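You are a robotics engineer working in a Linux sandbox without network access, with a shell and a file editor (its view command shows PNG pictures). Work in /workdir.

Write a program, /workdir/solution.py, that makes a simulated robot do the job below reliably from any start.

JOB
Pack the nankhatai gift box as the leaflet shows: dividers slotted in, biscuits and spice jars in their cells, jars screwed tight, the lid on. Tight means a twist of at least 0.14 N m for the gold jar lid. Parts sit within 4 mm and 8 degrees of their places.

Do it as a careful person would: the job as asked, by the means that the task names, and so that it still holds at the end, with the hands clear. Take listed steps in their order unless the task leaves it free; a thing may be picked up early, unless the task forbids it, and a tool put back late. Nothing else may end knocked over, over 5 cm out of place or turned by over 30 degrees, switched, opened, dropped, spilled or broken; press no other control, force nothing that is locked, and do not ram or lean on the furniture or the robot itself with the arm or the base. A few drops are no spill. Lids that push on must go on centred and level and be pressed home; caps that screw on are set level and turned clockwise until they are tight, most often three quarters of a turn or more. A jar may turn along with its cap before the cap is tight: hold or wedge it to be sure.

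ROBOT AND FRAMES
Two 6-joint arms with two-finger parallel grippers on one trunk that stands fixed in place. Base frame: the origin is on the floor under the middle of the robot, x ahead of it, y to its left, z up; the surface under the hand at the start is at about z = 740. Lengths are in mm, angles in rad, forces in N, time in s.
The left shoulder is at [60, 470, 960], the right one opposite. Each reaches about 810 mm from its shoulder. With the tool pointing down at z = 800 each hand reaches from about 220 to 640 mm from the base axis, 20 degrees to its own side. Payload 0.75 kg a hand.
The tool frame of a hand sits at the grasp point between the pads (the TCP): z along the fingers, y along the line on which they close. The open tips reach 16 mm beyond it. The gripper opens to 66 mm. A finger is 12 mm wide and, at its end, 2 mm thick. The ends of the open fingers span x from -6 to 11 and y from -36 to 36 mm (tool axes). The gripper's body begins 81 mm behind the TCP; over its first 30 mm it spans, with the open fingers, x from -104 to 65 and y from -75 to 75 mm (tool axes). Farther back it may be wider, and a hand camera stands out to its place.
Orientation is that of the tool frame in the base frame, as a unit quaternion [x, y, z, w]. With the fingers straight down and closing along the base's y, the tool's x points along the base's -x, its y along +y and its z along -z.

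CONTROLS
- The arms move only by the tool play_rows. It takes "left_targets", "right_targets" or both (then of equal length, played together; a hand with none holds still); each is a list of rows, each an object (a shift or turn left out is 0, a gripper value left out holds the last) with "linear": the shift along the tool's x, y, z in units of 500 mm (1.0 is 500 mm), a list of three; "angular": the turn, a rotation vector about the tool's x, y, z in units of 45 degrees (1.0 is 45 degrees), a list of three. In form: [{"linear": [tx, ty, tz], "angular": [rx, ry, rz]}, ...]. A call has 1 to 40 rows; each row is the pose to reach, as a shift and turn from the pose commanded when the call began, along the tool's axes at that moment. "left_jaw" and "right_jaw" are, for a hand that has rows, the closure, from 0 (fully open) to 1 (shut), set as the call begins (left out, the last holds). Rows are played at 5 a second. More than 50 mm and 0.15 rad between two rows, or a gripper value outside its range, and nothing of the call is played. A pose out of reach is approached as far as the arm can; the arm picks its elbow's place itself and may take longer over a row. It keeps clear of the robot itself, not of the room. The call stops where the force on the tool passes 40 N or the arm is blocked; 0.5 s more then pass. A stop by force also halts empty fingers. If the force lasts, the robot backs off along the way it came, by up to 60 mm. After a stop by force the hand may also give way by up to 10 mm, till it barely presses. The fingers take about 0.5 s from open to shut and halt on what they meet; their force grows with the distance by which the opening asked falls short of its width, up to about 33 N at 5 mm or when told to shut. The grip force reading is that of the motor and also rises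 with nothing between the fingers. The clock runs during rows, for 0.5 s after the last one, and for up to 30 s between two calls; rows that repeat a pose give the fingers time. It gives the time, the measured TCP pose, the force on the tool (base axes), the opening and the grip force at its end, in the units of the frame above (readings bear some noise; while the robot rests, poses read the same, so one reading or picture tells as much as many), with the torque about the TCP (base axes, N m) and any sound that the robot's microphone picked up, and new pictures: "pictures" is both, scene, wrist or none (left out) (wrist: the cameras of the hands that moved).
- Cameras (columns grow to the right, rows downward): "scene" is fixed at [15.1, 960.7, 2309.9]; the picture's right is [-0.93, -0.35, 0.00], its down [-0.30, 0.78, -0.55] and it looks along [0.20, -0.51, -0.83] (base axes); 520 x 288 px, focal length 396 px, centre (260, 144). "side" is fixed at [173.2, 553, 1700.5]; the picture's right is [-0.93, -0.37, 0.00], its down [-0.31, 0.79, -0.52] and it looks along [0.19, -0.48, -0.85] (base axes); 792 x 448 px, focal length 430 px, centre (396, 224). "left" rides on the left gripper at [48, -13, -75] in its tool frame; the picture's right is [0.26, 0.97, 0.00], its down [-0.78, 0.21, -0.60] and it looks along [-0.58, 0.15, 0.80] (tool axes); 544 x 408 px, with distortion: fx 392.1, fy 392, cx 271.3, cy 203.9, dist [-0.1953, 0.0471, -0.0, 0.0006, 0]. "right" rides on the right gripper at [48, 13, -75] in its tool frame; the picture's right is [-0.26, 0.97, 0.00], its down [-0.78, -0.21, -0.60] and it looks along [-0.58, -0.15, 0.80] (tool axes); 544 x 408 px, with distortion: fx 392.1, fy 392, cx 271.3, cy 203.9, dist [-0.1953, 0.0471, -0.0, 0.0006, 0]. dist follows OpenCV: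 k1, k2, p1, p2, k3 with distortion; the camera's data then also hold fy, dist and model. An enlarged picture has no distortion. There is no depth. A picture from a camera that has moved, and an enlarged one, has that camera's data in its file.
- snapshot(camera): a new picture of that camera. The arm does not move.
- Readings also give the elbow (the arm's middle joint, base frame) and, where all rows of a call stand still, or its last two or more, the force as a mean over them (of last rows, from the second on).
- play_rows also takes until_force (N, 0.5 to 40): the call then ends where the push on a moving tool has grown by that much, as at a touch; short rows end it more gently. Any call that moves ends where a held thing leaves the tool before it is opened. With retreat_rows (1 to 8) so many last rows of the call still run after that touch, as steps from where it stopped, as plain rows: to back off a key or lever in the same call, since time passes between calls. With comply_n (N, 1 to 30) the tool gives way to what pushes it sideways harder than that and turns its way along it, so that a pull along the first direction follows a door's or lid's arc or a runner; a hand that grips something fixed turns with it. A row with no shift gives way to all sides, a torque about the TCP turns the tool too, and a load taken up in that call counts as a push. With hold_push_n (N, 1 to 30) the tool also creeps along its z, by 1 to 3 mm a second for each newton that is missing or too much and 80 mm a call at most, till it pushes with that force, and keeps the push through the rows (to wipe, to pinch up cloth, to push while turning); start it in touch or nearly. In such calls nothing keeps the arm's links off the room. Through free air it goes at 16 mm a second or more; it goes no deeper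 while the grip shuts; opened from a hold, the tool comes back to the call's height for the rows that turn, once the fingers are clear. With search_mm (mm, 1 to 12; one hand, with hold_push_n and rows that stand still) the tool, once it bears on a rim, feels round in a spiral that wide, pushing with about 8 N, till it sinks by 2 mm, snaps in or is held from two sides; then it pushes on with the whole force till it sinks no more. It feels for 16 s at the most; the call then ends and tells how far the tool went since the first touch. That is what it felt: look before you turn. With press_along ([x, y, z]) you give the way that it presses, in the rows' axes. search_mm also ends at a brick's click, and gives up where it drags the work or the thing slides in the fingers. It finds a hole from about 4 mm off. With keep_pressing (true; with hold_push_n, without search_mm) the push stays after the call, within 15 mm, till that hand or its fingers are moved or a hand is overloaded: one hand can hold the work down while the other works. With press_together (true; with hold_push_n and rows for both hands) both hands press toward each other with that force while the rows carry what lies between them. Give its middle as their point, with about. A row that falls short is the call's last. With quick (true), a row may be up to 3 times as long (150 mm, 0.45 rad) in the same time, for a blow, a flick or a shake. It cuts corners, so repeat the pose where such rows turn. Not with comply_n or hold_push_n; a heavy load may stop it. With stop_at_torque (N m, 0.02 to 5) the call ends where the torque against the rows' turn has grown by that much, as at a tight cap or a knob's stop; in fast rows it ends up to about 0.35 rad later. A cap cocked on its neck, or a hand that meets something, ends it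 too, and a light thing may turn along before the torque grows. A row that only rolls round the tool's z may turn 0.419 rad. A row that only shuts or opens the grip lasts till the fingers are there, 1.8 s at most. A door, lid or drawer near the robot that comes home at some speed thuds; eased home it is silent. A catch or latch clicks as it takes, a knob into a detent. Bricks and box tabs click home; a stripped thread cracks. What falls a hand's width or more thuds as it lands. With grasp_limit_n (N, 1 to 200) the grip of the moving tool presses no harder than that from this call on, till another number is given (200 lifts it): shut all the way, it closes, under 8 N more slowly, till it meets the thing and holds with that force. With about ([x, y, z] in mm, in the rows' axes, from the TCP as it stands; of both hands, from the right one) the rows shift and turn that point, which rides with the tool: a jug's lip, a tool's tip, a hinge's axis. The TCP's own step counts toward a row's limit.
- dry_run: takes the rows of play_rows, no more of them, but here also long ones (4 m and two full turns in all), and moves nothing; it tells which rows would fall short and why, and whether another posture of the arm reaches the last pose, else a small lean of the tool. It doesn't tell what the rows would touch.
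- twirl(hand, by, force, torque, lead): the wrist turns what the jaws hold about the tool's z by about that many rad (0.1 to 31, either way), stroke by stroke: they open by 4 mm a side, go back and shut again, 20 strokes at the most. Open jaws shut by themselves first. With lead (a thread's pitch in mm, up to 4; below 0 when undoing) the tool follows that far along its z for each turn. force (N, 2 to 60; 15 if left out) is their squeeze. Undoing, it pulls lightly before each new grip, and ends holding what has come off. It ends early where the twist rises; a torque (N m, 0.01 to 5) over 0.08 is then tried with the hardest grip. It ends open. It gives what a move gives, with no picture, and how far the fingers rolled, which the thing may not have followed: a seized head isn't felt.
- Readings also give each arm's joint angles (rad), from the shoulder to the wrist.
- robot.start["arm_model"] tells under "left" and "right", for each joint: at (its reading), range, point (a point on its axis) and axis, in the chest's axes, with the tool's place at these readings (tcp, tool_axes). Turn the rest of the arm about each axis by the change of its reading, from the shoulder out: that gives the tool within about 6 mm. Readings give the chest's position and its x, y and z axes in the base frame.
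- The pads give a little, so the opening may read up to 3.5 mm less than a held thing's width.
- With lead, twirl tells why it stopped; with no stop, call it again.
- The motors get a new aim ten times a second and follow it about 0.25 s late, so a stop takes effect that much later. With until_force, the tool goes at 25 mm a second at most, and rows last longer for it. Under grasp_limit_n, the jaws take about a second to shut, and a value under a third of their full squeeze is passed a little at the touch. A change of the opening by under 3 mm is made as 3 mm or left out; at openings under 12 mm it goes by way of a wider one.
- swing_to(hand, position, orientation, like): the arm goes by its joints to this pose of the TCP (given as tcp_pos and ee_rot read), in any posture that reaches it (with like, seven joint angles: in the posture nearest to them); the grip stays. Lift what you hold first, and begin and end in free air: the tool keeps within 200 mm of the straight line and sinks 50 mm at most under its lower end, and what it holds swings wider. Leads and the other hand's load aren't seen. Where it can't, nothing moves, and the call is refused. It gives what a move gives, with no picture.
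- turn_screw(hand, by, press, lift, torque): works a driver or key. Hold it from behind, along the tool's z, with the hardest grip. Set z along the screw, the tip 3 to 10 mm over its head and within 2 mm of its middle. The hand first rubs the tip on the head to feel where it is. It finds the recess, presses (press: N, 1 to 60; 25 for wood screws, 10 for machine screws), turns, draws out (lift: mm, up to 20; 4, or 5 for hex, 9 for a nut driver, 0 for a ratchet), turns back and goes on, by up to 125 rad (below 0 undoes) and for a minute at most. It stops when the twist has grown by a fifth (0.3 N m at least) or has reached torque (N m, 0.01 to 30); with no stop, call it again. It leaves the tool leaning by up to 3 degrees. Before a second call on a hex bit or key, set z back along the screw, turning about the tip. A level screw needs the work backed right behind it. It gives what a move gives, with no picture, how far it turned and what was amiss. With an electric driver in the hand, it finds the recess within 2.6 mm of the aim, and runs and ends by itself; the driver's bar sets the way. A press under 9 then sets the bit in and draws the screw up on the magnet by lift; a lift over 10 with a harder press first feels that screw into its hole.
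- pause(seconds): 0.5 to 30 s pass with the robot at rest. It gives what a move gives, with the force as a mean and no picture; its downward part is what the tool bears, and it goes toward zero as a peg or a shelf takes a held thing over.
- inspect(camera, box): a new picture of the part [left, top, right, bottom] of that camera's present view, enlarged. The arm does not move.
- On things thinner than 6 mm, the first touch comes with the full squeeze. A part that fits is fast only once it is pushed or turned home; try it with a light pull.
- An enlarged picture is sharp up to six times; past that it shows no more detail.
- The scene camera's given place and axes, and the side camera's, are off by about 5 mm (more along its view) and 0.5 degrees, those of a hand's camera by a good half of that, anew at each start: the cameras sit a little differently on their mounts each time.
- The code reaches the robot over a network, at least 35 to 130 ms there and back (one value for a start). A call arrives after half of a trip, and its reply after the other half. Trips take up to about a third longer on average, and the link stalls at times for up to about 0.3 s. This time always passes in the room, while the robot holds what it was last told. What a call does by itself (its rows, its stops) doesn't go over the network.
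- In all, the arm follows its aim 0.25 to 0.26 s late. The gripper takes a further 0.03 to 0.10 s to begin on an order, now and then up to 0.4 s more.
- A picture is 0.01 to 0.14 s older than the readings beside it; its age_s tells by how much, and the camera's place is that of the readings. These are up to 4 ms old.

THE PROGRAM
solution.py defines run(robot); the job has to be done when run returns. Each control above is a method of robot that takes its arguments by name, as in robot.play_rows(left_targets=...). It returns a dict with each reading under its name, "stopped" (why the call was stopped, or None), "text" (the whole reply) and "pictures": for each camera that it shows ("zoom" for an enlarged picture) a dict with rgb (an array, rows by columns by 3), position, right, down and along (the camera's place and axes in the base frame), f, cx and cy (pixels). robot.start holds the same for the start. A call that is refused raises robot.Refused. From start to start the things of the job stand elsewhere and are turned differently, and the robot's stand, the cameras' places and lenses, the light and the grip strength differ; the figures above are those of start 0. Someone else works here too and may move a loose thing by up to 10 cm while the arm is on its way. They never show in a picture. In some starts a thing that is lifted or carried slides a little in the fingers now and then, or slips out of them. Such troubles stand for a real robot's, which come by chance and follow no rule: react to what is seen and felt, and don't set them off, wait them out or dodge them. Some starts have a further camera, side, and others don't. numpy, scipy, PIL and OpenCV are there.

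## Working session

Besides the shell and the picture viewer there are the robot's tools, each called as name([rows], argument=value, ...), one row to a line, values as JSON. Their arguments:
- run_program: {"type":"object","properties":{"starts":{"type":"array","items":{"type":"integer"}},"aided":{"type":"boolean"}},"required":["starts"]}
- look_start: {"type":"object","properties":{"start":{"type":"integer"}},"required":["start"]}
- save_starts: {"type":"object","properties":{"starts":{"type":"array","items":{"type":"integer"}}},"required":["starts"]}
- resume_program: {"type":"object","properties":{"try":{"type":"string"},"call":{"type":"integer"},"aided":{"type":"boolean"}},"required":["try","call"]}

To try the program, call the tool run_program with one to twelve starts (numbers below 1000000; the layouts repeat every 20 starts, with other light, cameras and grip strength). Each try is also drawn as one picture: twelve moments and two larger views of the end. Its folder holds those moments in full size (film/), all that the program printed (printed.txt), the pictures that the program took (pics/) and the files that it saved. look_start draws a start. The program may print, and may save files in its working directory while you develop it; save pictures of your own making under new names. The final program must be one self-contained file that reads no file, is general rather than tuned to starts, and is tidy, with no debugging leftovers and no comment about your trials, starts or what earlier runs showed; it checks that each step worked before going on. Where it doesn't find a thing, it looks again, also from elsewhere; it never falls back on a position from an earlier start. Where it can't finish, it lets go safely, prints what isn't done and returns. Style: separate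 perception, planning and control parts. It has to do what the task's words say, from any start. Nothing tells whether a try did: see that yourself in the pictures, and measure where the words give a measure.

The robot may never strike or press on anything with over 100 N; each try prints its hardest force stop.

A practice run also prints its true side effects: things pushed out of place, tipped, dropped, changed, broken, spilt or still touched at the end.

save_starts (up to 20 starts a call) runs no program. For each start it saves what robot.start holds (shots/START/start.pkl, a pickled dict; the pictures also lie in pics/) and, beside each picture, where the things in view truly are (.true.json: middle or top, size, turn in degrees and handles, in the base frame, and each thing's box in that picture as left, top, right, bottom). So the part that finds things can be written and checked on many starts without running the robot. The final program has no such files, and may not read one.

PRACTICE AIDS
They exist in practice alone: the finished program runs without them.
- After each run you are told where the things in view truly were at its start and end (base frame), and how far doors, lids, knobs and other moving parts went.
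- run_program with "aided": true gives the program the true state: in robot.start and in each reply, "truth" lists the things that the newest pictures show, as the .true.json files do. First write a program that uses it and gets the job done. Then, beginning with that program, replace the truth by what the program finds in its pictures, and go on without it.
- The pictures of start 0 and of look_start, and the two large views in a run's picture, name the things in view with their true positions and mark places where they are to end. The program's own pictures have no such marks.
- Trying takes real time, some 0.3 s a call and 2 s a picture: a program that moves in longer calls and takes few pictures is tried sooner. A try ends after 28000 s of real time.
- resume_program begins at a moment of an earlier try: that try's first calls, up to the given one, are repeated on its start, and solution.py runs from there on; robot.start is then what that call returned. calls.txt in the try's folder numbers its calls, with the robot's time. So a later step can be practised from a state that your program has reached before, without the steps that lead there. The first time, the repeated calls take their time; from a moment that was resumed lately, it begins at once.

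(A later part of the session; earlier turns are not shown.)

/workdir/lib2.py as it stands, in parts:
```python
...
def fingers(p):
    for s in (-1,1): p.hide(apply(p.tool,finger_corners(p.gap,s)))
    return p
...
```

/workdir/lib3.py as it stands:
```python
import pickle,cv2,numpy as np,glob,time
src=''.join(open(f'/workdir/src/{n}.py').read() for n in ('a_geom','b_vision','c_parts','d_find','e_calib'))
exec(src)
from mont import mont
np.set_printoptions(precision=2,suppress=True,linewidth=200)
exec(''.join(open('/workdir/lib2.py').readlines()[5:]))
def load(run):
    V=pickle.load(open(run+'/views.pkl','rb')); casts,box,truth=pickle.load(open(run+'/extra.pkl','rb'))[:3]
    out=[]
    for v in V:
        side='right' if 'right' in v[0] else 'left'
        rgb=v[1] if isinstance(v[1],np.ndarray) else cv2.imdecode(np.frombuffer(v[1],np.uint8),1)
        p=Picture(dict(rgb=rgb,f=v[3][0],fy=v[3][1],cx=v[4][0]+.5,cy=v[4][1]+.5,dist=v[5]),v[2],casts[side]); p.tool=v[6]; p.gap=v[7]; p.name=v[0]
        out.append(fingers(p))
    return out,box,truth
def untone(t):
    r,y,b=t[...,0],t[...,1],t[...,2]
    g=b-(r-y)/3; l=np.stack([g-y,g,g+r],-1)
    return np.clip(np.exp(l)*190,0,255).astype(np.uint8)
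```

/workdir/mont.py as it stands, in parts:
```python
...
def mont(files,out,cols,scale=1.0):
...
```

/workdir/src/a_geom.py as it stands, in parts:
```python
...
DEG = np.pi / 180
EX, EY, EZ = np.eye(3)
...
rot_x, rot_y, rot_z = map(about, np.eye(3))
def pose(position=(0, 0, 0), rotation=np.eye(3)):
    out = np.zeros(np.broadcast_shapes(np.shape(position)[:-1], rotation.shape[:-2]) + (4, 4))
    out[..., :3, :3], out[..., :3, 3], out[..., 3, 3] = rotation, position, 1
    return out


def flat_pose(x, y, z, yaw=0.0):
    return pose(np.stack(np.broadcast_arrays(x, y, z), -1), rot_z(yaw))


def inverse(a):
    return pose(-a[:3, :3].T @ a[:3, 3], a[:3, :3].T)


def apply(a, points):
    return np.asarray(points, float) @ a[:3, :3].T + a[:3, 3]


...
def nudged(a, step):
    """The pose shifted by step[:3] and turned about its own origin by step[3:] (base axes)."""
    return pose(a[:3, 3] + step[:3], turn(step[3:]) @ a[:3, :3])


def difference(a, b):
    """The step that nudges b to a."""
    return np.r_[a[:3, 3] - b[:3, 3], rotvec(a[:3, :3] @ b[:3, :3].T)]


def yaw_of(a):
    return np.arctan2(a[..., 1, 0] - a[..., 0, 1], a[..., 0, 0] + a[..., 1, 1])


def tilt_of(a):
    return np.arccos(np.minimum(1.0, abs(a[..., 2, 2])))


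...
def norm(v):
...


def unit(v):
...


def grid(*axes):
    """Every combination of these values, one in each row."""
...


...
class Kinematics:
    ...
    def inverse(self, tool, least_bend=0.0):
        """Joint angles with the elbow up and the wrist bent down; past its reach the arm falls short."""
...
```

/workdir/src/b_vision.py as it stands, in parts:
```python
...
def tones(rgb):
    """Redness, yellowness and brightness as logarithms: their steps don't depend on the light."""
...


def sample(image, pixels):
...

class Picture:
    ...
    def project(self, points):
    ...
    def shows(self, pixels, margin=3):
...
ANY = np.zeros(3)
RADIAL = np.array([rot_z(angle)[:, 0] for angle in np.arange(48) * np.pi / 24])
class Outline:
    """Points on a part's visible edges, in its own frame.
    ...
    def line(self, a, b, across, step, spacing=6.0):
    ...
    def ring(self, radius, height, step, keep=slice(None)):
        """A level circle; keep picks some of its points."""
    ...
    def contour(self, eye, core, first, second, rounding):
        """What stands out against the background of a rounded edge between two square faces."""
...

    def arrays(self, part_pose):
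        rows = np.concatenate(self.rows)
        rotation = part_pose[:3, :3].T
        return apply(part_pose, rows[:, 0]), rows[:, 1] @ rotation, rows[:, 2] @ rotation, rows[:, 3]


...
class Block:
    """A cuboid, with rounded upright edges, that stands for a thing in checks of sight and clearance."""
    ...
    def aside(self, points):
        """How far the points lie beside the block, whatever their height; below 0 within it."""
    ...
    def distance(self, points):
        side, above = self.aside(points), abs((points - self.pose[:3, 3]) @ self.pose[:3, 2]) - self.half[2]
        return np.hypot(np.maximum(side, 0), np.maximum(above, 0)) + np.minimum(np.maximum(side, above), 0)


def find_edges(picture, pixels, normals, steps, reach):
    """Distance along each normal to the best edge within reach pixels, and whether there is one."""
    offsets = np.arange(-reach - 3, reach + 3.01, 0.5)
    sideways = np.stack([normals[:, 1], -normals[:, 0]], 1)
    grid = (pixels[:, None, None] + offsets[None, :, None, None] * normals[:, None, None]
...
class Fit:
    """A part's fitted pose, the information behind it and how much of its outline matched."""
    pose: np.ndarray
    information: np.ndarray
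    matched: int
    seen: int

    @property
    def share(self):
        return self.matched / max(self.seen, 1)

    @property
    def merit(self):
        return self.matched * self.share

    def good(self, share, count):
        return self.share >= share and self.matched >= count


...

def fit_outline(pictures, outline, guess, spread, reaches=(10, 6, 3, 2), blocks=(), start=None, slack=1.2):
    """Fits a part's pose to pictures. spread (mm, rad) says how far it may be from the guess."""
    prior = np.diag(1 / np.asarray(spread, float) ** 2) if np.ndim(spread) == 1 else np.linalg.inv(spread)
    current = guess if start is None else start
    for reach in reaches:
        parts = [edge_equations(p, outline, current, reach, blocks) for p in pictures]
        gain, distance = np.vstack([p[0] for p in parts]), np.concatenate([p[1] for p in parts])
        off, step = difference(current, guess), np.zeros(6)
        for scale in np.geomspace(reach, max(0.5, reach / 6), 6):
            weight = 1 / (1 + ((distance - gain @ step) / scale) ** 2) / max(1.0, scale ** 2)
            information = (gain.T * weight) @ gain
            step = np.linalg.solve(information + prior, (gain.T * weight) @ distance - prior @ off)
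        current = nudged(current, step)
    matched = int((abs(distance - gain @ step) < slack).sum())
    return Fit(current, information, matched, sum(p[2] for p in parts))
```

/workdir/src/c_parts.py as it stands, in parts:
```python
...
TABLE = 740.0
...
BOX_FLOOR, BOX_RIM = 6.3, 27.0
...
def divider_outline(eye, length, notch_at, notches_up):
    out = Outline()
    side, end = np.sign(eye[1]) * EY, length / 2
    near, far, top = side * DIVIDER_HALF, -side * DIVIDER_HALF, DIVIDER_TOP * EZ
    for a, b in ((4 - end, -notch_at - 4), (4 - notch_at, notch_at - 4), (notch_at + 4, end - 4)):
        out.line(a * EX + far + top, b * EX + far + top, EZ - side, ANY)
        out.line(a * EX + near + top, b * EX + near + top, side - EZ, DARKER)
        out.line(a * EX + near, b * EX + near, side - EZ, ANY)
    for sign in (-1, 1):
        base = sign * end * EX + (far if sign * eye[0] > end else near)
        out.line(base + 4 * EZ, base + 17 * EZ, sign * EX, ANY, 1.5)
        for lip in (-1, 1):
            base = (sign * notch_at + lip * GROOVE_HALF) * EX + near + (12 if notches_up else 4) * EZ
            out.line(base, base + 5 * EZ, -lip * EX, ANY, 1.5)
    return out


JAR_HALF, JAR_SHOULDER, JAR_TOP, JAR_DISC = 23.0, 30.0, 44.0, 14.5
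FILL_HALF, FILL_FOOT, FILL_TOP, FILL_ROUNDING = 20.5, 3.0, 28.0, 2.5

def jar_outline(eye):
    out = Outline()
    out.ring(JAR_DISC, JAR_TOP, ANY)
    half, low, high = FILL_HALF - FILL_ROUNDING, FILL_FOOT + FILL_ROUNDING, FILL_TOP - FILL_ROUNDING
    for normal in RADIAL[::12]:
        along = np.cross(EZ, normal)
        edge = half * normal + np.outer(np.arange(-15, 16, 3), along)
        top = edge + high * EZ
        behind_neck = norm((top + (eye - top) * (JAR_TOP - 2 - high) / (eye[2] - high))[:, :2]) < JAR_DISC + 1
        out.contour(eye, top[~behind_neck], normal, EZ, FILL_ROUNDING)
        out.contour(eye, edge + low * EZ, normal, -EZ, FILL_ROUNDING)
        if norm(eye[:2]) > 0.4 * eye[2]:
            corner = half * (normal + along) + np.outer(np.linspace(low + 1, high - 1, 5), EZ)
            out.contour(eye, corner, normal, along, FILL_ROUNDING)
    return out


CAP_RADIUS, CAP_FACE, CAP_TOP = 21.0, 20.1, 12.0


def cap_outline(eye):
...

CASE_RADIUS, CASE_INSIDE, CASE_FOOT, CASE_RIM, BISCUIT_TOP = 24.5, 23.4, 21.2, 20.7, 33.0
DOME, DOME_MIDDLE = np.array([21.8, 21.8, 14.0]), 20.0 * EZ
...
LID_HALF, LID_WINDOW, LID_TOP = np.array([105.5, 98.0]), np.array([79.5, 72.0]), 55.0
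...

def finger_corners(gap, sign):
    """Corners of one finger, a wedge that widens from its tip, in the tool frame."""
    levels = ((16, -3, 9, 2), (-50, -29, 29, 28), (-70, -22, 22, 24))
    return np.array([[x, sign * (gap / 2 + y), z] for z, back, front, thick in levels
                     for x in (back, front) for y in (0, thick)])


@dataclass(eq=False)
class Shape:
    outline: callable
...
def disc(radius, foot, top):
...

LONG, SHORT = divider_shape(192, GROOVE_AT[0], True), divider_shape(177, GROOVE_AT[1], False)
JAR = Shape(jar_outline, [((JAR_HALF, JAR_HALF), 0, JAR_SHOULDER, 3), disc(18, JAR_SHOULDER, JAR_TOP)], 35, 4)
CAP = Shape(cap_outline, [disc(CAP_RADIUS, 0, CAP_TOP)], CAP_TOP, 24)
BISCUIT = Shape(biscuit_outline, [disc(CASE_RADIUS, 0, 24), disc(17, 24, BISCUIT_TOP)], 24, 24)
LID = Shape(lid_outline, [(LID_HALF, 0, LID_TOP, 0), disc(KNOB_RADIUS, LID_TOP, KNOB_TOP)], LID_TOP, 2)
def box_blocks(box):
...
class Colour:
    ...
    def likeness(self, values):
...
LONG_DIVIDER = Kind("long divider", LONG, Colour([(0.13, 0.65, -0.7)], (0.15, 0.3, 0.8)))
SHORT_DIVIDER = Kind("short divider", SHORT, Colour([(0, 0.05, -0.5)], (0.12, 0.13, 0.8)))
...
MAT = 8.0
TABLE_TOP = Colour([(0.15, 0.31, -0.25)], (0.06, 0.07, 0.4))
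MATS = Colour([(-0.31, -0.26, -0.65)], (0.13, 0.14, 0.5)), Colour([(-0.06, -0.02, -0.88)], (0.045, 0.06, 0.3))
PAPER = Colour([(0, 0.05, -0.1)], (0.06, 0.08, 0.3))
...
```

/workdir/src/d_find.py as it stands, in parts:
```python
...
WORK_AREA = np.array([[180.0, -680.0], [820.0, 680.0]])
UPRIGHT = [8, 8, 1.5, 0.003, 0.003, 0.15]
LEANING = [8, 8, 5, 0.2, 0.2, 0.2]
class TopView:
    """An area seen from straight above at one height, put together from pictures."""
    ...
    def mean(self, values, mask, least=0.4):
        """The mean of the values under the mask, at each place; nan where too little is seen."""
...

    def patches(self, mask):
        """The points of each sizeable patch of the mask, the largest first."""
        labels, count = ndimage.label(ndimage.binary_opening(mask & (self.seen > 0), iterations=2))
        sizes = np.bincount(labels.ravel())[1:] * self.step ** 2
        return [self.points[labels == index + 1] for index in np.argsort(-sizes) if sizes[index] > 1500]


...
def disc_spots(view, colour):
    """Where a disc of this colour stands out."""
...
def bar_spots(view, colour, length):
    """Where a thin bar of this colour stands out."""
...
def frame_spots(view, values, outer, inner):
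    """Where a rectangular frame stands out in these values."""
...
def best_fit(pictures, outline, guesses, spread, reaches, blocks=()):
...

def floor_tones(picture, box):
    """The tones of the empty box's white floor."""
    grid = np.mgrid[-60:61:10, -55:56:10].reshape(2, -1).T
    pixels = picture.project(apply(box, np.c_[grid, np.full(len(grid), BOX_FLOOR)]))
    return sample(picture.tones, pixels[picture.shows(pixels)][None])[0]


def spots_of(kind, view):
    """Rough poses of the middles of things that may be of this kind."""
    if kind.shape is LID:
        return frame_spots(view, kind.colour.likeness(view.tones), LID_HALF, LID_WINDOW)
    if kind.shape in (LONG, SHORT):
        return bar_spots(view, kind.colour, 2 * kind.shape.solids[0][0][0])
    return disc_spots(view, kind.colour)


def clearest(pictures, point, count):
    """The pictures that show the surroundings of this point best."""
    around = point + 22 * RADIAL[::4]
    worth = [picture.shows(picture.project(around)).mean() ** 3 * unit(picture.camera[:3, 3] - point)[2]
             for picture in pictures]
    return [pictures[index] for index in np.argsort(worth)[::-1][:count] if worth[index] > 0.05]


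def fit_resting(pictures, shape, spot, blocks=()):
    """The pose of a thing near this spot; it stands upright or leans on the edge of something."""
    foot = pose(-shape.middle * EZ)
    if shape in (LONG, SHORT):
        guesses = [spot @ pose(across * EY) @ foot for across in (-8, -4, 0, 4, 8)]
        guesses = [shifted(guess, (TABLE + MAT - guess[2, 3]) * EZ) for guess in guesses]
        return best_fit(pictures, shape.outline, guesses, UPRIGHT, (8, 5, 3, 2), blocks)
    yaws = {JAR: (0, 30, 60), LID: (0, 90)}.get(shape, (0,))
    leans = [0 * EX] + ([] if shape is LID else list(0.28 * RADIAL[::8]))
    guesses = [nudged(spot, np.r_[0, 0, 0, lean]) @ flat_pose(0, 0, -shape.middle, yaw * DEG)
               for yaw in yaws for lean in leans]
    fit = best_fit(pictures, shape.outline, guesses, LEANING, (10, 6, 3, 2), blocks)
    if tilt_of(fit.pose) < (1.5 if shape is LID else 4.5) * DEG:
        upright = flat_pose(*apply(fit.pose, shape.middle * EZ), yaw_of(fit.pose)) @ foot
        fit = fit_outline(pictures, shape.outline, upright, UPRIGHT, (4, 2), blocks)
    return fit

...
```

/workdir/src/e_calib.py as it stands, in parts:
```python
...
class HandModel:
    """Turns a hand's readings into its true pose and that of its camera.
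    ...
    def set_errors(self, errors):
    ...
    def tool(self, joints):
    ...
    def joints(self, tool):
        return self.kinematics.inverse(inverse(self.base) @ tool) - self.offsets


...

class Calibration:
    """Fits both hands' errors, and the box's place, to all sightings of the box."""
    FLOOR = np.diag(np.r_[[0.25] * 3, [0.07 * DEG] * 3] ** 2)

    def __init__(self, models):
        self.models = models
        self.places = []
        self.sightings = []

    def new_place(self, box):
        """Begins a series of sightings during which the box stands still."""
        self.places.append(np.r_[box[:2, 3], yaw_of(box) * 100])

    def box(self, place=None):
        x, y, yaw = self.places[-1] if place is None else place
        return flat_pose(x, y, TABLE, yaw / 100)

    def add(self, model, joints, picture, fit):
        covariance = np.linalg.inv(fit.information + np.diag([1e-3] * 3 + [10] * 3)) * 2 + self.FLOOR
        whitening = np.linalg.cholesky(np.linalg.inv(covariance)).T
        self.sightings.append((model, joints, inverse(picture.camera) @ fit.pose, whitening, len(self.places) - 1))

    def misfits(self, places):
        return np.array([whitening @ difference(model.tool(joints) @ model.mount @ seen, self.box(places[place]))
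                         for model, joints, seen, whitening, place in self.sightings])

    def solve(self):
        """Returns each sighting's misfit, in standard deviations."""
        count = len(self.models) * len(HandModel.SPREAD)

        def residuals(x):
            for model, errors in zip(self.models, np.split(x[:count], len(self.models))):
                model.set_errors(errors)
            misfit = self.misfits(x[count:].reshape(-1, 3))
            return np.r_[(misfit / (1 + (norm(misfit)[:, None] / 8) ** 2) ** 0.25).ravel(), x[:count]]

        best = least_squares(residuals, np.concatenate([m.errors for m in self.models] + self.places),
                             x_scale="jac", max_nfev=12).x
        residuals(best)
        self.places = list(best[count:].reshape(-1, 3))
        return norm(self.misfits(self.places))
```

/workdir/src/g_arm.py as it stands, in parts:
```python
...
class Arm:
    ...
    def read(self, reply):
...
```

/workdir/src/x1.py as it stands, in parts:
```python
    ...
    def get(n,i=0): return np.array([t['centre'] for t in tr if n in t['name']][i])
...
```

```bash
cd /workdir; awk '/lag/{printf "%s:%s ", $1,$3; next} {print ""; print substr($0,1,100)}' runs/020_start0/printed.txt; sed -n 1,200p runs/017_start0/solution.py >/dev/null; grep -n "def run" -A42 runs/017_start0/solution.py | tail -45 | cut -c1-250; cut -c1-140 runs/017_start0/printed.txt | head -30
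```

```text
 box [-0.51  0.18 -0.26  0.04 -0.03 -0.81] 278 367

cap [-0.52 -1.14  0.32 -0.07 -0.1   0.  ] 44 48

at t 563.4 err [-0.64 -0.25  0.02 -0.05  0.22 -0.37] F [-4.2, 6.0, 1.6] M [0.0, -0.09, -0.01] gap 54

gripped t 565.0 err [-0.12  0.09 -0.1   0.14  0.49 -0.03] F [-6.5, 9.9, 1.9] M [-0.23, -0.19, 0.02] 

pressed t 566.2 err [ 0.28  0.29 -0.6   0.15  0.5  -0.19] F [1.7, -2.8, 11.5] M [0.22, 0.13, -0.02] 
0.1:11.8 0.2:9.4 0.3:10.6 0.4:8.9 0.5:9.8 0.6:19.3 0.7:22.5 0.8:27.8 0.9:33.6 1.0:34.7 1.1:46.9 1.2:52.0 1.3:56.1 1.4:37.1 
 box [-0.03  1.1  -0.22  0.03 -0.04 -0.54] 280 367

cap [-0.45 -1.44  0.27 -0.08 -0.08  0.  ] 36 48

at t 609.9 err [ 0.68  0.09  0.39 -0.06 -0.26 -0.1 ] F [10.1, -15.4, -2.7] M [0.1, 0.13, 0.04] gap 5

gripped t 611.6 err [ 0.38  0.28  0.9  -0.06 -0.26 -0.16] F [4.9, -7.8, -0.3] M [-0.1, 0.0, -0.03] g

pressed t 612.9 err [-0.01  0.76  0.14  0.05 -0.48 -0.28] F [8.0, -12.5, 7.1] M [0.14, 0.22, 0.03] g
0.1:8.5 0.2:5.9 0.3:6.5 0.4:1.1 0.5:6.0 0.6:12.1 0.7:15.5 0.8:24.6 0.9:24.4 1.0:28.3 1.1:35.0 1.2:39.1 1.3:35.7 1.4:34.7 1.5:34.7 
 box [ 10.     3.73   0.75   0.06  -0.03 -10.21] 31 378
754:def run(robot):
755-    robot,A,cal,T0,box=resume(robot,'013_start0/ck_div.pkl'); L,R=A['left'],A['right']
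756-    L.move(shifted(L.tool,[0,0,90]))
757-    for k,(cx,cy) in enumerate(((328,417),(322,329),(292,203))):
758-        x=(-62.5,0,62.5)[k]
759-        go(L,pose([330,300,900],TOOL_DOWN)); z,box=seebox(R,box)
760-        J=box@flat_pose(x,0,6.3); p=look(L,J[:3,3]+[0,0,40],150)
761-        f=fit_outline([p],jar_outline,J,[3,3,.3,.003,.003,.05],(12,6,3,2)); print('jar',fmt(difference(f.pose,J)),f.matched,f.seen); J=f.pose
762-        P=flat_pose(cx,cy,748); p=look(L,P[:3,3]+[0,0,12],150)
763-        f=fit_outline([p],cap_outline,P,[10,10,.5,.005,.005,.02],(40,20,8,4,2)); print('cap',fmt(difference(f.pose,P)),f.matched,f.seen)
764-        P=flat_pose(*f.pose[:2,3],748,heading(L,P[:3,3])); G=grasp(0,(0,0,2),pad=0); T=P@G
765-        go(L,shifted(T,[0,0,30]),opening=60); L.move(T,step=8); L.grip(0,(12,20,30)[k]); rep('gripped',L,T); held=inverse(L.tool)@P; held[1,3]=0
766-        S=flat_pose(*J[:2,3],746.3,heading(L,J[:3,3])+2.9); T=shifted(S,[0,0,70])@inverse(held)
767-        go(L,T,z=880,pictures='wrist'); p=L.picture(); keep('own',p,L)
768-        f=fit_outline([p],cap_outline,L.tool@held,[2,2,2,.03,.03,.03],(12,6,3,2)); print(' in hand',fmt(difference(f.pose,L.tool@held)),f.matched,f.seen,L.joints)
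769-        for h in (55,47,41,35):
770-            T=shifted(S,[0,0,h])@inverse(held); L.move(T,step=4,touch=h<45); rep('down %d'%h,L,T)
771-        z0=L.tool[2,3]; U=T
772-        if k==0: save_state(robot,'cap0',(A,cal,T0,box))
773-        hi=0
774-        for j in range(1,20):
775-            V=shifted(U,[0,0,-.3*j*3/6.28])@pose((0,0,0),rot_z(.3*j))
776-            L.follow([L.model.joints(V)],touch=True,hold=2); rep('turn %.1f z %.1f'%(.3*j,L.tool[2,3]-z0),L,V)
777-            if j%6==0: watch(R,shifted(L.tool,[0,0,-35]),200)
778-            hi+=abs(L.reply['left_torque'][2])>.17
779-            if abs(L.reply['left_torque'][2])>.4 or hi>3 or L.reply['stopped']: break
780-        L.grip(52); L.move(shifted(L.tool,[0,0,90]))
781-        p=look(L,J[:3,3]+[0,0,40],150)
782-    go(L,pose([330,300,900],TOOL_DOWN)); z,box=seebox(R,box)
 box [-0.24  0.54 -0.21  0.04 -0.03 -0.  ] 282 368
jar [-0.64 -0.12  0.16  0.01 -0.03 -0.14] 66 70
cap [-1.1   1.23  0.52  0.   -0.06  0.  ] 36 48
gripped t 329.6 err [-2.12  0.14 -1.74  0.36  0.3   0.17] F [0.0, -0.6, 1.1] M [-0.03, 0.1, 0.01] gap 41.6 9.5 None []
 in hand [ 1.17 -2.11  2.38  0.79  0.84 -0.01] 32 35 [0.88 0.61 1.44 0.06 1.09 2.92]
down 55 t 338.8 err [ 0.87  0.09  0.13 -0.06  0.01 -0.1 ] F [0.9, -0.1, 3.1] M [0.18, 0.19, -0.01] gap 41.4 9.8 None []
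down 47 t 340.2 err [ 0.3   0.55 -0.46  0.02 -0.03  0.  ] F [1.0, -0.5, 3.4] M [0.18, 0.17, -0.04] gap 41.4 9.8 None []
down 41 t 341.4 err [ 0.44  0.62  0.64 -0.06 -0.11 -0.03] F [0.2, -1.4, 3.5] M [0.19, 0.19, -0.01] gap 41.4 9.8 None []
down 35 t 342.7 err [ 0.31  0.41  2.63 -0.01 -0.01  0.3 ] F [-2.4, 4.5, 7.2] M [0.25, 0.14, -0.08] gap 41.4 10.0 None []
[checkpoint cap0 after call 143]
turn 0.3 z -0.3 t 344.3 err [ 0.64 -0.7   2.44 -0.44 -0.07  0.39] F [-3.1, 2.8, 6.0] M [-0.04, -0.13, 0.03] gap 41.4 10.1 None []
turn 0.6 z -0.4 t 346.0 err [ 0.34 -0.91  2.49 -0.45 -0.15  0.21] F [-1.3, 0.4, 6.1] M [0.01, 0.12, 0.07] gap 41.4 9.6 None []
turn 0.9 z -0.6 t 348.1 err [ 0.19 -0.82  2.47 -0.12 -0.2   0.17] F [-4.5, 3.2, 3.6] M [-0.11, 0.01, 0.01] gap 41.4 10.3 None []
turn 1.2 z -1.0 t 349.9 err [ 0.18 -1.24  2.22 -0.13 -0.27  0.55] F [-3.3, 2.4, 5.5] M [0.08, -0.04, 0.0] gap 41.4 9.7 None []
turn 1.5 z -1.7 t 351.8 err [-0.26 -0.99  1.6  -0.38  0.04  0.16] F [0.5, -1.3, 6.2] M [0.21, 0.22, 0.0] gap 41.2 10.0 None []
turn 1.8 z -2.2 t 353.4 err [-0.79 -0.49  1.29  0.14  0.07  0.1 ] F [-6.0, 4.8, 5.6] M [-0.13, -0.18, -0.02] gap 40.9 10.0 None []
turn 2.1 z -3.3 t 355.7 err [-0.85 -0.61  0.32 -0.2  -0.06  0.14] F [-1.6, 0.5, 5.5] M [0.16, 0.04, -0.01] gap 40.7 9.5 None []
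turn 2.4 z -3.4 t 357.3 err [-0.83 -0.11  0.37 -0.03 -0.04  0.28] F [-5.5, 6.1, 2.4] M [-0.28, -0.11, 0.02] gap 40.7 10.6 None []
turn 2.7 z -3.5 t 359.0 err [-0.2   0.23  0.41  0.18  0.2   0.4 ] F [-3.6, 2.9, 1.3] M [-0.05, 0.07, 0.02] gap 40.7 9.8 None []
turn 3.0 z -4.1 t 361.1 err [ 0.18  0.4  -0.04  0.04 -0.01  0.12] F [2.3, -3.6, 0.9] M [0.11, -0.01, 0.03] gap 40.5 9.8 None []
turn 3.3 z -4.1 t 362.7 err [ 0.87  1.1   0.11  0.02 -0.01  0.96] F [-0.9, 1.5, 2.6] M [0.03, 0.09, 0.13] gap 40.1 8.8 None []
turn 3.6 z -4.0 t 364.4 err [ 1.95  1.3   0.34 -0.1  -0.02  0.44] F [0.5, 1.1, 5.3] M [0.32, 0.17, 0.03] gap 40.1 9.5 None []
turn 3.9 z -4.0 t 366.1 err [ 2.66  1.07  0.51 -0.08 -0.22  0.82] F [-4.0, 4.1, 2.7] M [-0.01, 0.13, 0.1] gap 40.1 10.1 None []
turn 4.2 z -3.9 t 367.8 err [ 3.15  0.97  0.75 -0.11 -0.21  0.89] F [-1.2, 1.9, 2.1] M [-0.05, -0.07, 0.07] gap 40.1 9.8 None []
turn 4.5 z -3.9 t 369.4 err [ 3.06  1.29  0.89 -0.07 -0.11  1.14] F [4.4, -3.3, 6.4] M [0.31, 0.18, 0.07] gap 40.1 10.3 None []
turn 4.8 z -3.9 t 371.0 err [ 2.95  0.89  1.02 -0.14 -0.1   1.06] F [-1.7, 3.5, 3.4] M [-0.04, -0.21, 0.07] gap 40.1 9.7 None []
turn 5.1 z -3.8 t 372.7 err [ 2.85  0.79  1.27 -0.12 -0.12  0.87] F [-1.4, 3.5, 3.7] M [0.04, -0.11, 0.04] gap 40.1 10.0 None []
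turn 5.4 z -4.1 t 374.3 err [ 2.7  -0.04  1.1  -0.42 -0.28  0.71] F [3.5, -2.6, 5.7] M [0.3, 0.07, 0.0] gap 40.1 10.0 None []
turn 5.7 z -3.6 t 376.1 err [ 1.91 -0.11  1.72 -0.38 -0.07  0.59] F [-0.2, 0.5, 3.3] M [-0.18, -0.2, 0.11] gap 40.1 10.0 None []
 box [-0.86  0.32 -0.18  0.04 -0.04 -0.73] 277 367
```

```bash
cd /workdir/src; python3 - <<'EOF'
s=open('b_vision.py').read()
s=s.replace('''    def arrays(self, part_pose):
        rows = np.concatenate(self.rows)
        rotation = part_pose[:3, :3].T
        return apply(part_pose, rows[:, 0]), rows[:, 1] @ rotation, rows[:, 2] @ rotation, rows[:, 3]
''','''    def include(self, outline, at, eye):
        """Adds the outline of another part that has this pose in this one's frame."""
        self.add(*outline(apply(inverse(at), eye)).arrays(at))

    def arrays(self, part_pose):
        rows = np.concatenate(self.rows)
        rotation = part_pose[:3, :3].T
        return apply(part_pose, rows[:, 0]), rows[:, 1] @ rotation, rows[:, 2] @ rotation, rows[:, 3]
''')
s=s.replace('''        return np.hypot(np.maximum(side, 0), np.maximum(above, 0)) + np.minimum(np.maximum(side, above), 0)
''','''        return np.hypot(np.maximum(side, 0), np.maximum(above, 0)) + np.minimum(np.maximum(side, above), 0)

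    def faces(self, spacing):
        """Points all over its top and its bottom."""
        xs, ys = (np.linspace(-half, half, int(2 * half / spacing) + 2) for half in self.half[:2])
        return apply(self.pose, grid(xs, ys, (-self.half[2], self.half[2])))
''')
s=s.replace('''def fit_outline(pictures, outline, guess, spread, reaches=(10, 6, 3, 2), blocks=(), start=None, slack=1.2):
    """Fits a part's pose to pictures. spread (mm, rad) says how far it may be from the guess."""
    prior = np.diag(1 / np.asarray(spread, float) ** 2) if np.ndim(spread) == 1 else np.linalg.inv(spread)
''','''def fit_outline(pictures, outline, guess, spread, reaches=(10, 6, 3, 2), blocks=(), start=None, axes=np.eye(3)):
    """Fits a part's pose to pictures. spread (mm, rad, along these axes) says how far it may be from the guess."""
    frame = np.kron(np.eye(2), axes)
    prior = frame / np.square(spread) @ frame.T
''')
s=s.replace('''    matched = int((abs(distance - gain @ step) < slack).sum())''','''    matched = int((abs(distance - gain @ step) < 1.2).sum())''')
open('b_vision.py','w').write(s)

s=open('c_parts.py').read()
s=s.replace('''        out.line(base + 4 * EZ, base + 17 * EZ, sign * EX, ANY, 1.5)
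''','''        out.line(base + 4 * EZ, base + 17 * EZ, sign * EX, ANY, 1.5)
        if eye[2] < 200:
            out.line(sign * end * EX + top + near / 2, sign * end * EX + top + far / 2, sign * EX, ANY, 0.4)
''')
a=s.index('def jar_outline(eye):'); b=s.index('CAP_RADIUS, CAP_FACE')
s=s[:a]+'''def filling_outline(eye, neck_radius, neck_heights):
    """The spice that fills a jar's body, where the neck doesn't hide it."""
    out = Outline()
    half, low, high = FILL_HALF - FILL_ROUNDING, FILL_FOOT + FILL_ROUNDING, FILL_TOP - FILL_ROUNDING
    for normal in RADIAL[::12]:
        along = np.cross(EZ, normal)
        edge = half * normal + np.outer(np.arange(-15, 16, 3), along)
        top = edge + high * EZ
        passing = [norm((top + FILL_ROUNDING * normal + (eye - top) * (z - high) / (eye[2] - high))[:, :2])
                   for z in neck_heights]
        out.contour(eye, top[np.min(passing, 0) > neck_radius + 1], normal, EZ, FILL_ROUNDING)
        out.contour(eye, edge + low * EZ, normal, -EZ, FILL_ROUNDING)
        if norm(eye[:2]) > 0.4 * eye[2]:
            corner = half * (normal + along) + np.outer(np.linspace(low + 1, high - 1, 5), EZ)
            out.contour(eye, corner, normal, along, FILL_ROUNDING)
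    return out


def jar_outline(eye):
    out = filling_outline(eye, JAR_DISC, [JAR_TOP - 2])
    out.ring(JAR_DISC, JAR_TOP, ANY)
    return out


'''+s[b:]
s=s.replace('''CAP_RADIUS, CAP_FACE, CAP_TOP = 21.0, 20.1, 12.0
''','''CAP_RADIUS, CAP_FACE, CAP_TOP = 21.0, 20.1, 12.0
CAP_SET_ON, CAP_TIGHT = 37.7, 35.5      # the height of the cap's foot on its jar
''')
s=s.replace('''CASE_RADIUS, CASE_INSIDE''','''def capped_jar_outline(eye, height):
    out = filling_outline(eye, CAP_RADIUS, [height, height + CAP_TOP])
    out.include(cap_outline, pose(height * EZ), eye)
    return out


CASE_RADIUS, CASE_INSIDE''',1)
a=s.index('def finger_corners'); b=s.index('@dataclass(eq=False)\nclass Shape')
s=s[:a]+'''FINGER = np.array([[16, -3, 9, 2], [-50, -29, 29, 28], [-70, -22, 22, 24]])   # z; back, front, thickness


def finger_points(gap, sign, levels=FINGER[:, 0], across=2):
    """Points on one finger, a wedge that widens from its tip, in the tool frame."""
    sections = [[np.interp(-z, -FINGER[:, 0], column) for column in FINGER.T] for z in levels]
    return np.vstack([grid(np.linspace(back, front, across), sign * (gap / 2 + np.array([0, thickness])), [z])
                      for z, back, front, thickness in sections])


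'''+s[b:]
s=s.replace('''    @property
    def round(self):
        return self.turns > 4
''','''    @property
    def top(self):
        return self.solids[-1][2]

    @property
    def alike(self):
        """The turns that leave it looking the same."""
        return flat_pose(0, 0, 0, np.arange(self.turns) * 2 * np.pi / self.turns)
''')
s=s.replace('''LONG, SHORT = divider_shape''','''def capped_jar_shape(height):
    return Shape(lambda eye: capped_jar_outline(eye, height),
                 [JAR.solids[0], disc(CAP_RADIUS, height, height + CAP_TOP)], 35, 4)


LONG, SHORT = divider_shape''')
s=s.replace('''CAP = Shape(cap_outline''','''CLOSED_JAR, TIGHT_JAR = capped_jar_shape(CAP_SET_ON), capped_jar_shape(CAP_TIGHT)
CAP = Shape(cap_outline''')
a=s.index('@dataclass(eq=False)\nclass Thing')
s=s[:a].rstrip()+'\n'
open('c_parts.py','w').write(s)

s=open('d_find.py').read()
a=s.index('def floor_tones'); 
s=s[:a]+'''def floor_tones(picture, box):
    """The tones of the empty box's white floor."""
    pixels = picture.project(apply(box, grid(range(-60, 61, 10), range(-55, 56, 10), [BOX_FLOOR])))
    return sample(picture.tones, pixels[None])[0][picture.shows(pixels)]


def spots_of(kind, pictures, area=WORK_AREA):
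    """Rough poses of the middles of things that may be of this kind."""
    view = TopView(pictures, TABLE + 0.75 * MAT + kind.shape.middle, area)
    if kind.shape is LID:
        return frame_spots(view, kind.colour.likeness(view.tones), LID_HALF, LID_WINDOW)
    if kind.shape in DIVIDERS:
        return bar_spots(view, kind.colour, 2 * kind.shape.solids[0][0][0])
    return disc_spots(view, kind.colour)


def clearest(pictures, point, count):
    """The pictures that show the surroundings of this point best."""
    around = point + 22 * RADIAL[::4]
    worth = [picture.shows(picture.project(around)).mean() ** 3 * unit(picture.camera[:3, 3] - point)[2]
             for picture in pictures]
    return [pictures[index] for index in np.argsort(worth)[::-1][:count] if worth[index] > 0.05]


def fit_resting(pictures, shape, spot, blocks=(), reaches=(10, 6, 3, 2)):
    """The pose of a thing whose middle is near this spot; it stands upright or leans on something."""
    foot = pose(-shape.middle * EZ)
    if shape in DIVIDERS:
        guesses = [spot @ pose(across * EY) @ foot for across in (0, -3, 3, -6, 6)]
        return best_fit(pictures, shape.outline, guesses, UPRIGHT, reaches[1:], blocks)
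    yaws = {4: (0, 30, 60), 2: (0, 90)}.get(shape.turns, (0,))
    leans = [0 * EX] + ([] if shape is LID else list(0.28 * RADIAL[::8]))
    guesses = [nudged(spot, np.r_[0, 0, 0, lean]) @ flat_pose(0, 0, -shape.middle, yaw * DEG)
               for yaw in yaws for lean in leans]
    fit = best_fit(pictures, shape.outline, guesses, LEANING, reaches, blocks)
    if tilt_of(fit.pose) < (1.5 if shape is LID else 4.5) * DEG:
        upright = flat_pose(*apply(fit.pose, shape.middle * EZ), yaw_of(fit.pose)) @ foot
        fit = fit_outline(pictures, shape.outline, upright, UPRIGHT, (4, 2), blocks)
    return fit


def block_around(points, height):
    """The smallest block on the table that holds these points."""
    centre, size, angle = cv2.minAreaRect(points[:, :2].astype(np.float32))
    return Block(flat_pose(*centre, TABLE + height / 2, angle * DEG), np.r_[np.add(size, 3), height] / 2)


def find_surroundings(pictures, box):
    """The table's edges (as half planes), and blocks for the mats and the leaflet."""
    view = TopView(pictures, TABLE + 3)
    wood = np.vstack(view.patches(TABLE_TOP.likeness(view.tones) > 0.3, 6000) + [box_blocks(box)[0].faces(300)])
    edges = ConvexHull(wood[:, :2]).equations
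    beyond, free = beyond_table(edges, view.points), box_blocks(box)[0].aside(view.points) > 5
    blocks = []
    for colour, height, overhang in ((MATS[0], MAT, 30), (MATS[1], MAT, 0), (PAPER, 300, 100)):
        patches = view.patches(free & (beyond < overhang) & (colour.likeness(view.tones) > 0.3), 1500)
        if patches:
            near = [patch for patch in patches if norm(patch.mean(0) - patches[0].mean(0)) < 250]
            blocks.append(block_around(np.vstack(near), height))
    return edges, blocks


def beyond_table(edges, points):
    return (points[..., :2] @ edges[:, :2].T + edges[:, 2]).max(-1)
'''
s=s.replace('''    def patches(self, mask):
        """The points of each sizeable patch of the mask, the largest first."""''','''    def patches(self, mask, least):
        """The points of each patch of the mask with at least this area, the largest first."""''').replace('if sizes[index] > 1500]','if sizes[index] > least]')
open('d_find.py','w').write(s)
s=open('c_parts.py').read()
s=s.replace('''JAR = Shape(jar_outline''','''DIVIDERS = LONG, SHORT
JAR = Shape(jar_outline''')
open('c_parts.py','w').write(s)
s=open('e_calib.py').read()
s=s.replace('''        return self.kinematics.inverse(inverse(self.base) @ tool) - self.offsets''','''        return self.kinematics.inverse(inverse(self.base) @ tool, least_bend=0.1) - self.offsets''')
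a=s.index('class Calibration:')
s=s[:a]+'''class Calibration:
    """Fits both hands' errors, and the box's place, to sightings of the box while it stands still."""
    FLOOR = np.diag(np.r_[[0.25] * 3, [0.07 * DEG] * 3] ** 2)
    SURPRISE = 70.0

    def __init__(self, models, box):
        self.models = models
        self.sightings = []
        self.cost = 0.0
        self.use(np.r_[np.zeros(len(models) * len(HandModel.SPREAD)), box[:2, 3], yaw_of(box) * 100])

    def use(self, unknowns):
        self.unknowns = unknowns
        for model, errors in zip(self.models, np.split(unknowns[:-3], len(self.models))):
            model.set_errors(errors)
        self.box = flat_pose(*unknowns[-3:-1], TABLE, unknowns[-1] / 100)

    def residuals(self, unknowns):
        self.use(unknowns)
        misfit = np.array([whitening @ difference(model.tool(joints) @ model.mount @ seen, self.box)
                           for model, joints, seen, whitening in self.sightings])
        return np.r_[(misfit / (1 + (norm(misfit)[:, None] / 8) ** 2) ** 0.25).ravel(), unknowns[:-3]]

    def add(self, model, joints, picture, fit):
        """Takes in a sighting, unless it disagrees with those before it."""
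        covariance = np.linalg.inv(fit.information + np.diag([1e-3] * 3 + [10] * 3)) * 2 + self.FLOOR
        whitening = np.linalg.cholesky(np.linalg.inv(covariance)).T
        self.sightings.append((model, joints, inverse(picture.camera) @ fit.pose, whitening))
        before = self.unknowns
        result = least_squares(self.residuals, before, x_scale="jac", max_nfev=12)
        agrees = 2 * result.cost - self.cost < self.SURPRISE
        if agrees:
            self.cost = 2 * result.cost
        else:
            self.sightings.pop()
        self.use(result.x if agrees else before)
        return agrees
'''
open('e_calib.py','w').write(s)
EOF
cd ..; sed -i "s/apply(p.tool,finger_corners(p.gap,s))/apply(p.tool,finger_points(p.gap,s))/" lib2.py
cat > t34.py <<'EOF'
from lib3 import *
import sys
RUNS=sys.argv[1:] or ['023_start27','023_start32','023_start36','023_start38','023_start39','022_start24']
ims=[]
for r in RUNS:
    P,box,truth=load('runs/'+r); S=[p for p in P if 'survey' in p.name]; t0=time.time()
    edges,blocks=find_surroundings(S,box); v=TopView(S,745,step=1.5); im=(untone(v.tones)*(v.seen[...,None]>0)).astype(np.uint8)
    def px(p): return ((np.array(p)[...,:2]-WORK_AREA[0])/1.5)[...,::-1].astype(np.int32)
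    def rect(b,c): cv2.polylines(im,[px(apply(b.pose,np.array([[1,1,0],[1,-1,0],[-1,-1,0],[-1,1,0]])*b.half))],True,c,1)
    for b in blocks: rect(b,(0,0,255))
    im[beyond_table(edges,v.points)>0]//=2
    print(r,len(edges),[np.r_[b.pose[:2,3],b.half[:2]].round() for b in blocks])
    for kind in (LONG_DIVIDER,SHORT_DIVIDER):
        V=TopView(S,760); T=[t for t in truth if kind.name in t['name']]
        for t in T:
            pts=np.array(t['centre'])+np.outer(np.arange(-80,80,4),rot_z(t['yaw']*DEG)[:,0]); pts[:,2]=760
            i=((pts[:,:2]-WORK_AREA[0])/2).round().astype(int); vals=np.stack([V.tones[i[:,0]+k,i[:,1]] for k in range(-3,4)]); b=vals[...,1].mean(1).argmax()
            print('  ',kind.name,t['centre'][0],np.median(vals[b],0),kind.colour.likeness(vals).mean(1))
    ims.append(im[::-1,::-1])
mont(ims,'v/m1.png',2,.85)
EOF
python3 t34.py
```

```text
023_start27 18 [array([447., 408., 167., 122.]), array([ 462., -152.,  171.,  126.]), array([742., 164., 200.,  78.])]
   long divider 480.0 [ 0.08  0.41 -0.68] [0.65 0.23 0.02 0.   0.   0.   0.  ]
   long divider 520.0 [ 0.11  0.49 -0.69] [0.79 0.35 0.04 0.   0.   0.   0.  ]
   short divider 560.0 [-0.01  0.08 -0.38] [0.95 0.66 0.2  0.02 0.01 0.   0.  ]
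   short divider 600.0 [-0.01  0.08 -0.46] [0.95 0.86 0.42 0.06 0.02 0.09 0.4 ]
023_start32 12 [array([448., 301., 120., 168.]), array([ 455., -255.,  124.,  174.]), array([737.,  76., 219.,  82.])]
   long divider 480.0 [ 0.09  0.42 -0.56] [0.69 0.18 0.01 0.   0.   0.   0.  ]
   long divider 520.0 [ 0.1   0.46 -0.5 ] [0.75 0.35 0.02 0.   0.   0.   0.  ]
   short divider 560.0 [-0.01  0.08 -0.19] [0.9  0.88 0.23 0.03 0.01 0.   0.  ]
   short divider 600.0 [-0.01  0.08 -0.28] [0.94 0.88 0.49 0.04 0.04 0.19 0.71]
023_start36 16 [array([501., 353., 166., 120.]), array([ 500., -203.,  164.,  124.]), array([236., 411., 268.,  49.])]
   long divider 530.0 [ 0.11  0.53 -0.63] [0.91 0.85 0.55 0.12 0.01 0.   0.  ]
   long divider 570.0 [ 0.12  0.56 -0.51] [0.93 0.91 0.65 0.16 0.01 0.   0.  ]
   short divider 610.0 [ 0.    0.09 -0.28] [0.94 0.91 0.86 0.81 0.22 0.05 0.02]
   short divider 650.0 [ 0.    0.09 -0.29] [0.94 0.91 0.89 0.85 0.67 0.36 0.63]
023_start38 14 [array([552., 353., 167., 120.]), array([ 562., -203.,  174.,  124.]), array([284., 528.,  49., 151.])]
   long divider 580.0 [ 0.11  0.53 -0.93] [0.61 0.85 0.64 0.24 0.01 0.   0.  ]
   long divider 620.0 [ 0.12  0.56 -1.01] [0.75 0.85 0.79 0.41 0.06 0.   0.  ]
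   short divider 660.0 [-0.01  0.07 -0.58] [0.94 0.95 0.96 0.92 0.7  0.15 0.02]
   short divider 700.0 [-0.01  0.08 -0.58] [0.96 0.97 0.97 0.95 0.9  0.83 0.86]
023_start39 15 [array([464., 298., 121., 167.]), array([ 457., -241.,  166.,  124.]), array([217., 386., 294.,  38.])]
   long divider 480.0 [ 0.11  0.48 -0.78] [0.   0.   0.   0.01 0.04 0.32 0.78]
   long divider 520.0 [ 0.08  0.39 -0.84] [0.   0.   0.   0.01 0.06 0.23 0.65]
   short divider 560.0 [-0.05  0.01 -0.62] [0.   0.01 0.02 0.05 0.16 0.4  0.83]
   short divider 600.0 [-0.02  0.05 -0.56] [0.   0.01 0.02 0.07 0.22 0.59 0.95]
022_start24 13 [array([555., 236., 168., 121.]), array([ 559., -302.,  126.,  170.]), array([795.,  -8., 198.,  24.])]
   long divider 582.0 [ 0.13  0.54 -0.76] [0.48 0.61 0.86 0.8  0.49 0.14 0.01]
   long divider 622.0 [ 0.17  0.7  -1.02] [0.84 0.85 0.83 0.85 0.7  0.35 0.06]
   short divider 662.0 [ 0.02  0.11 -0.55] [0.83 0.84 0.84 0.85 0.92 0.86 0.46]
   short divider 702.0 [ 0.06  0.15 -0.33] [0.88 0.9  0.9  0.89 0.9  0.88 0.66]
```

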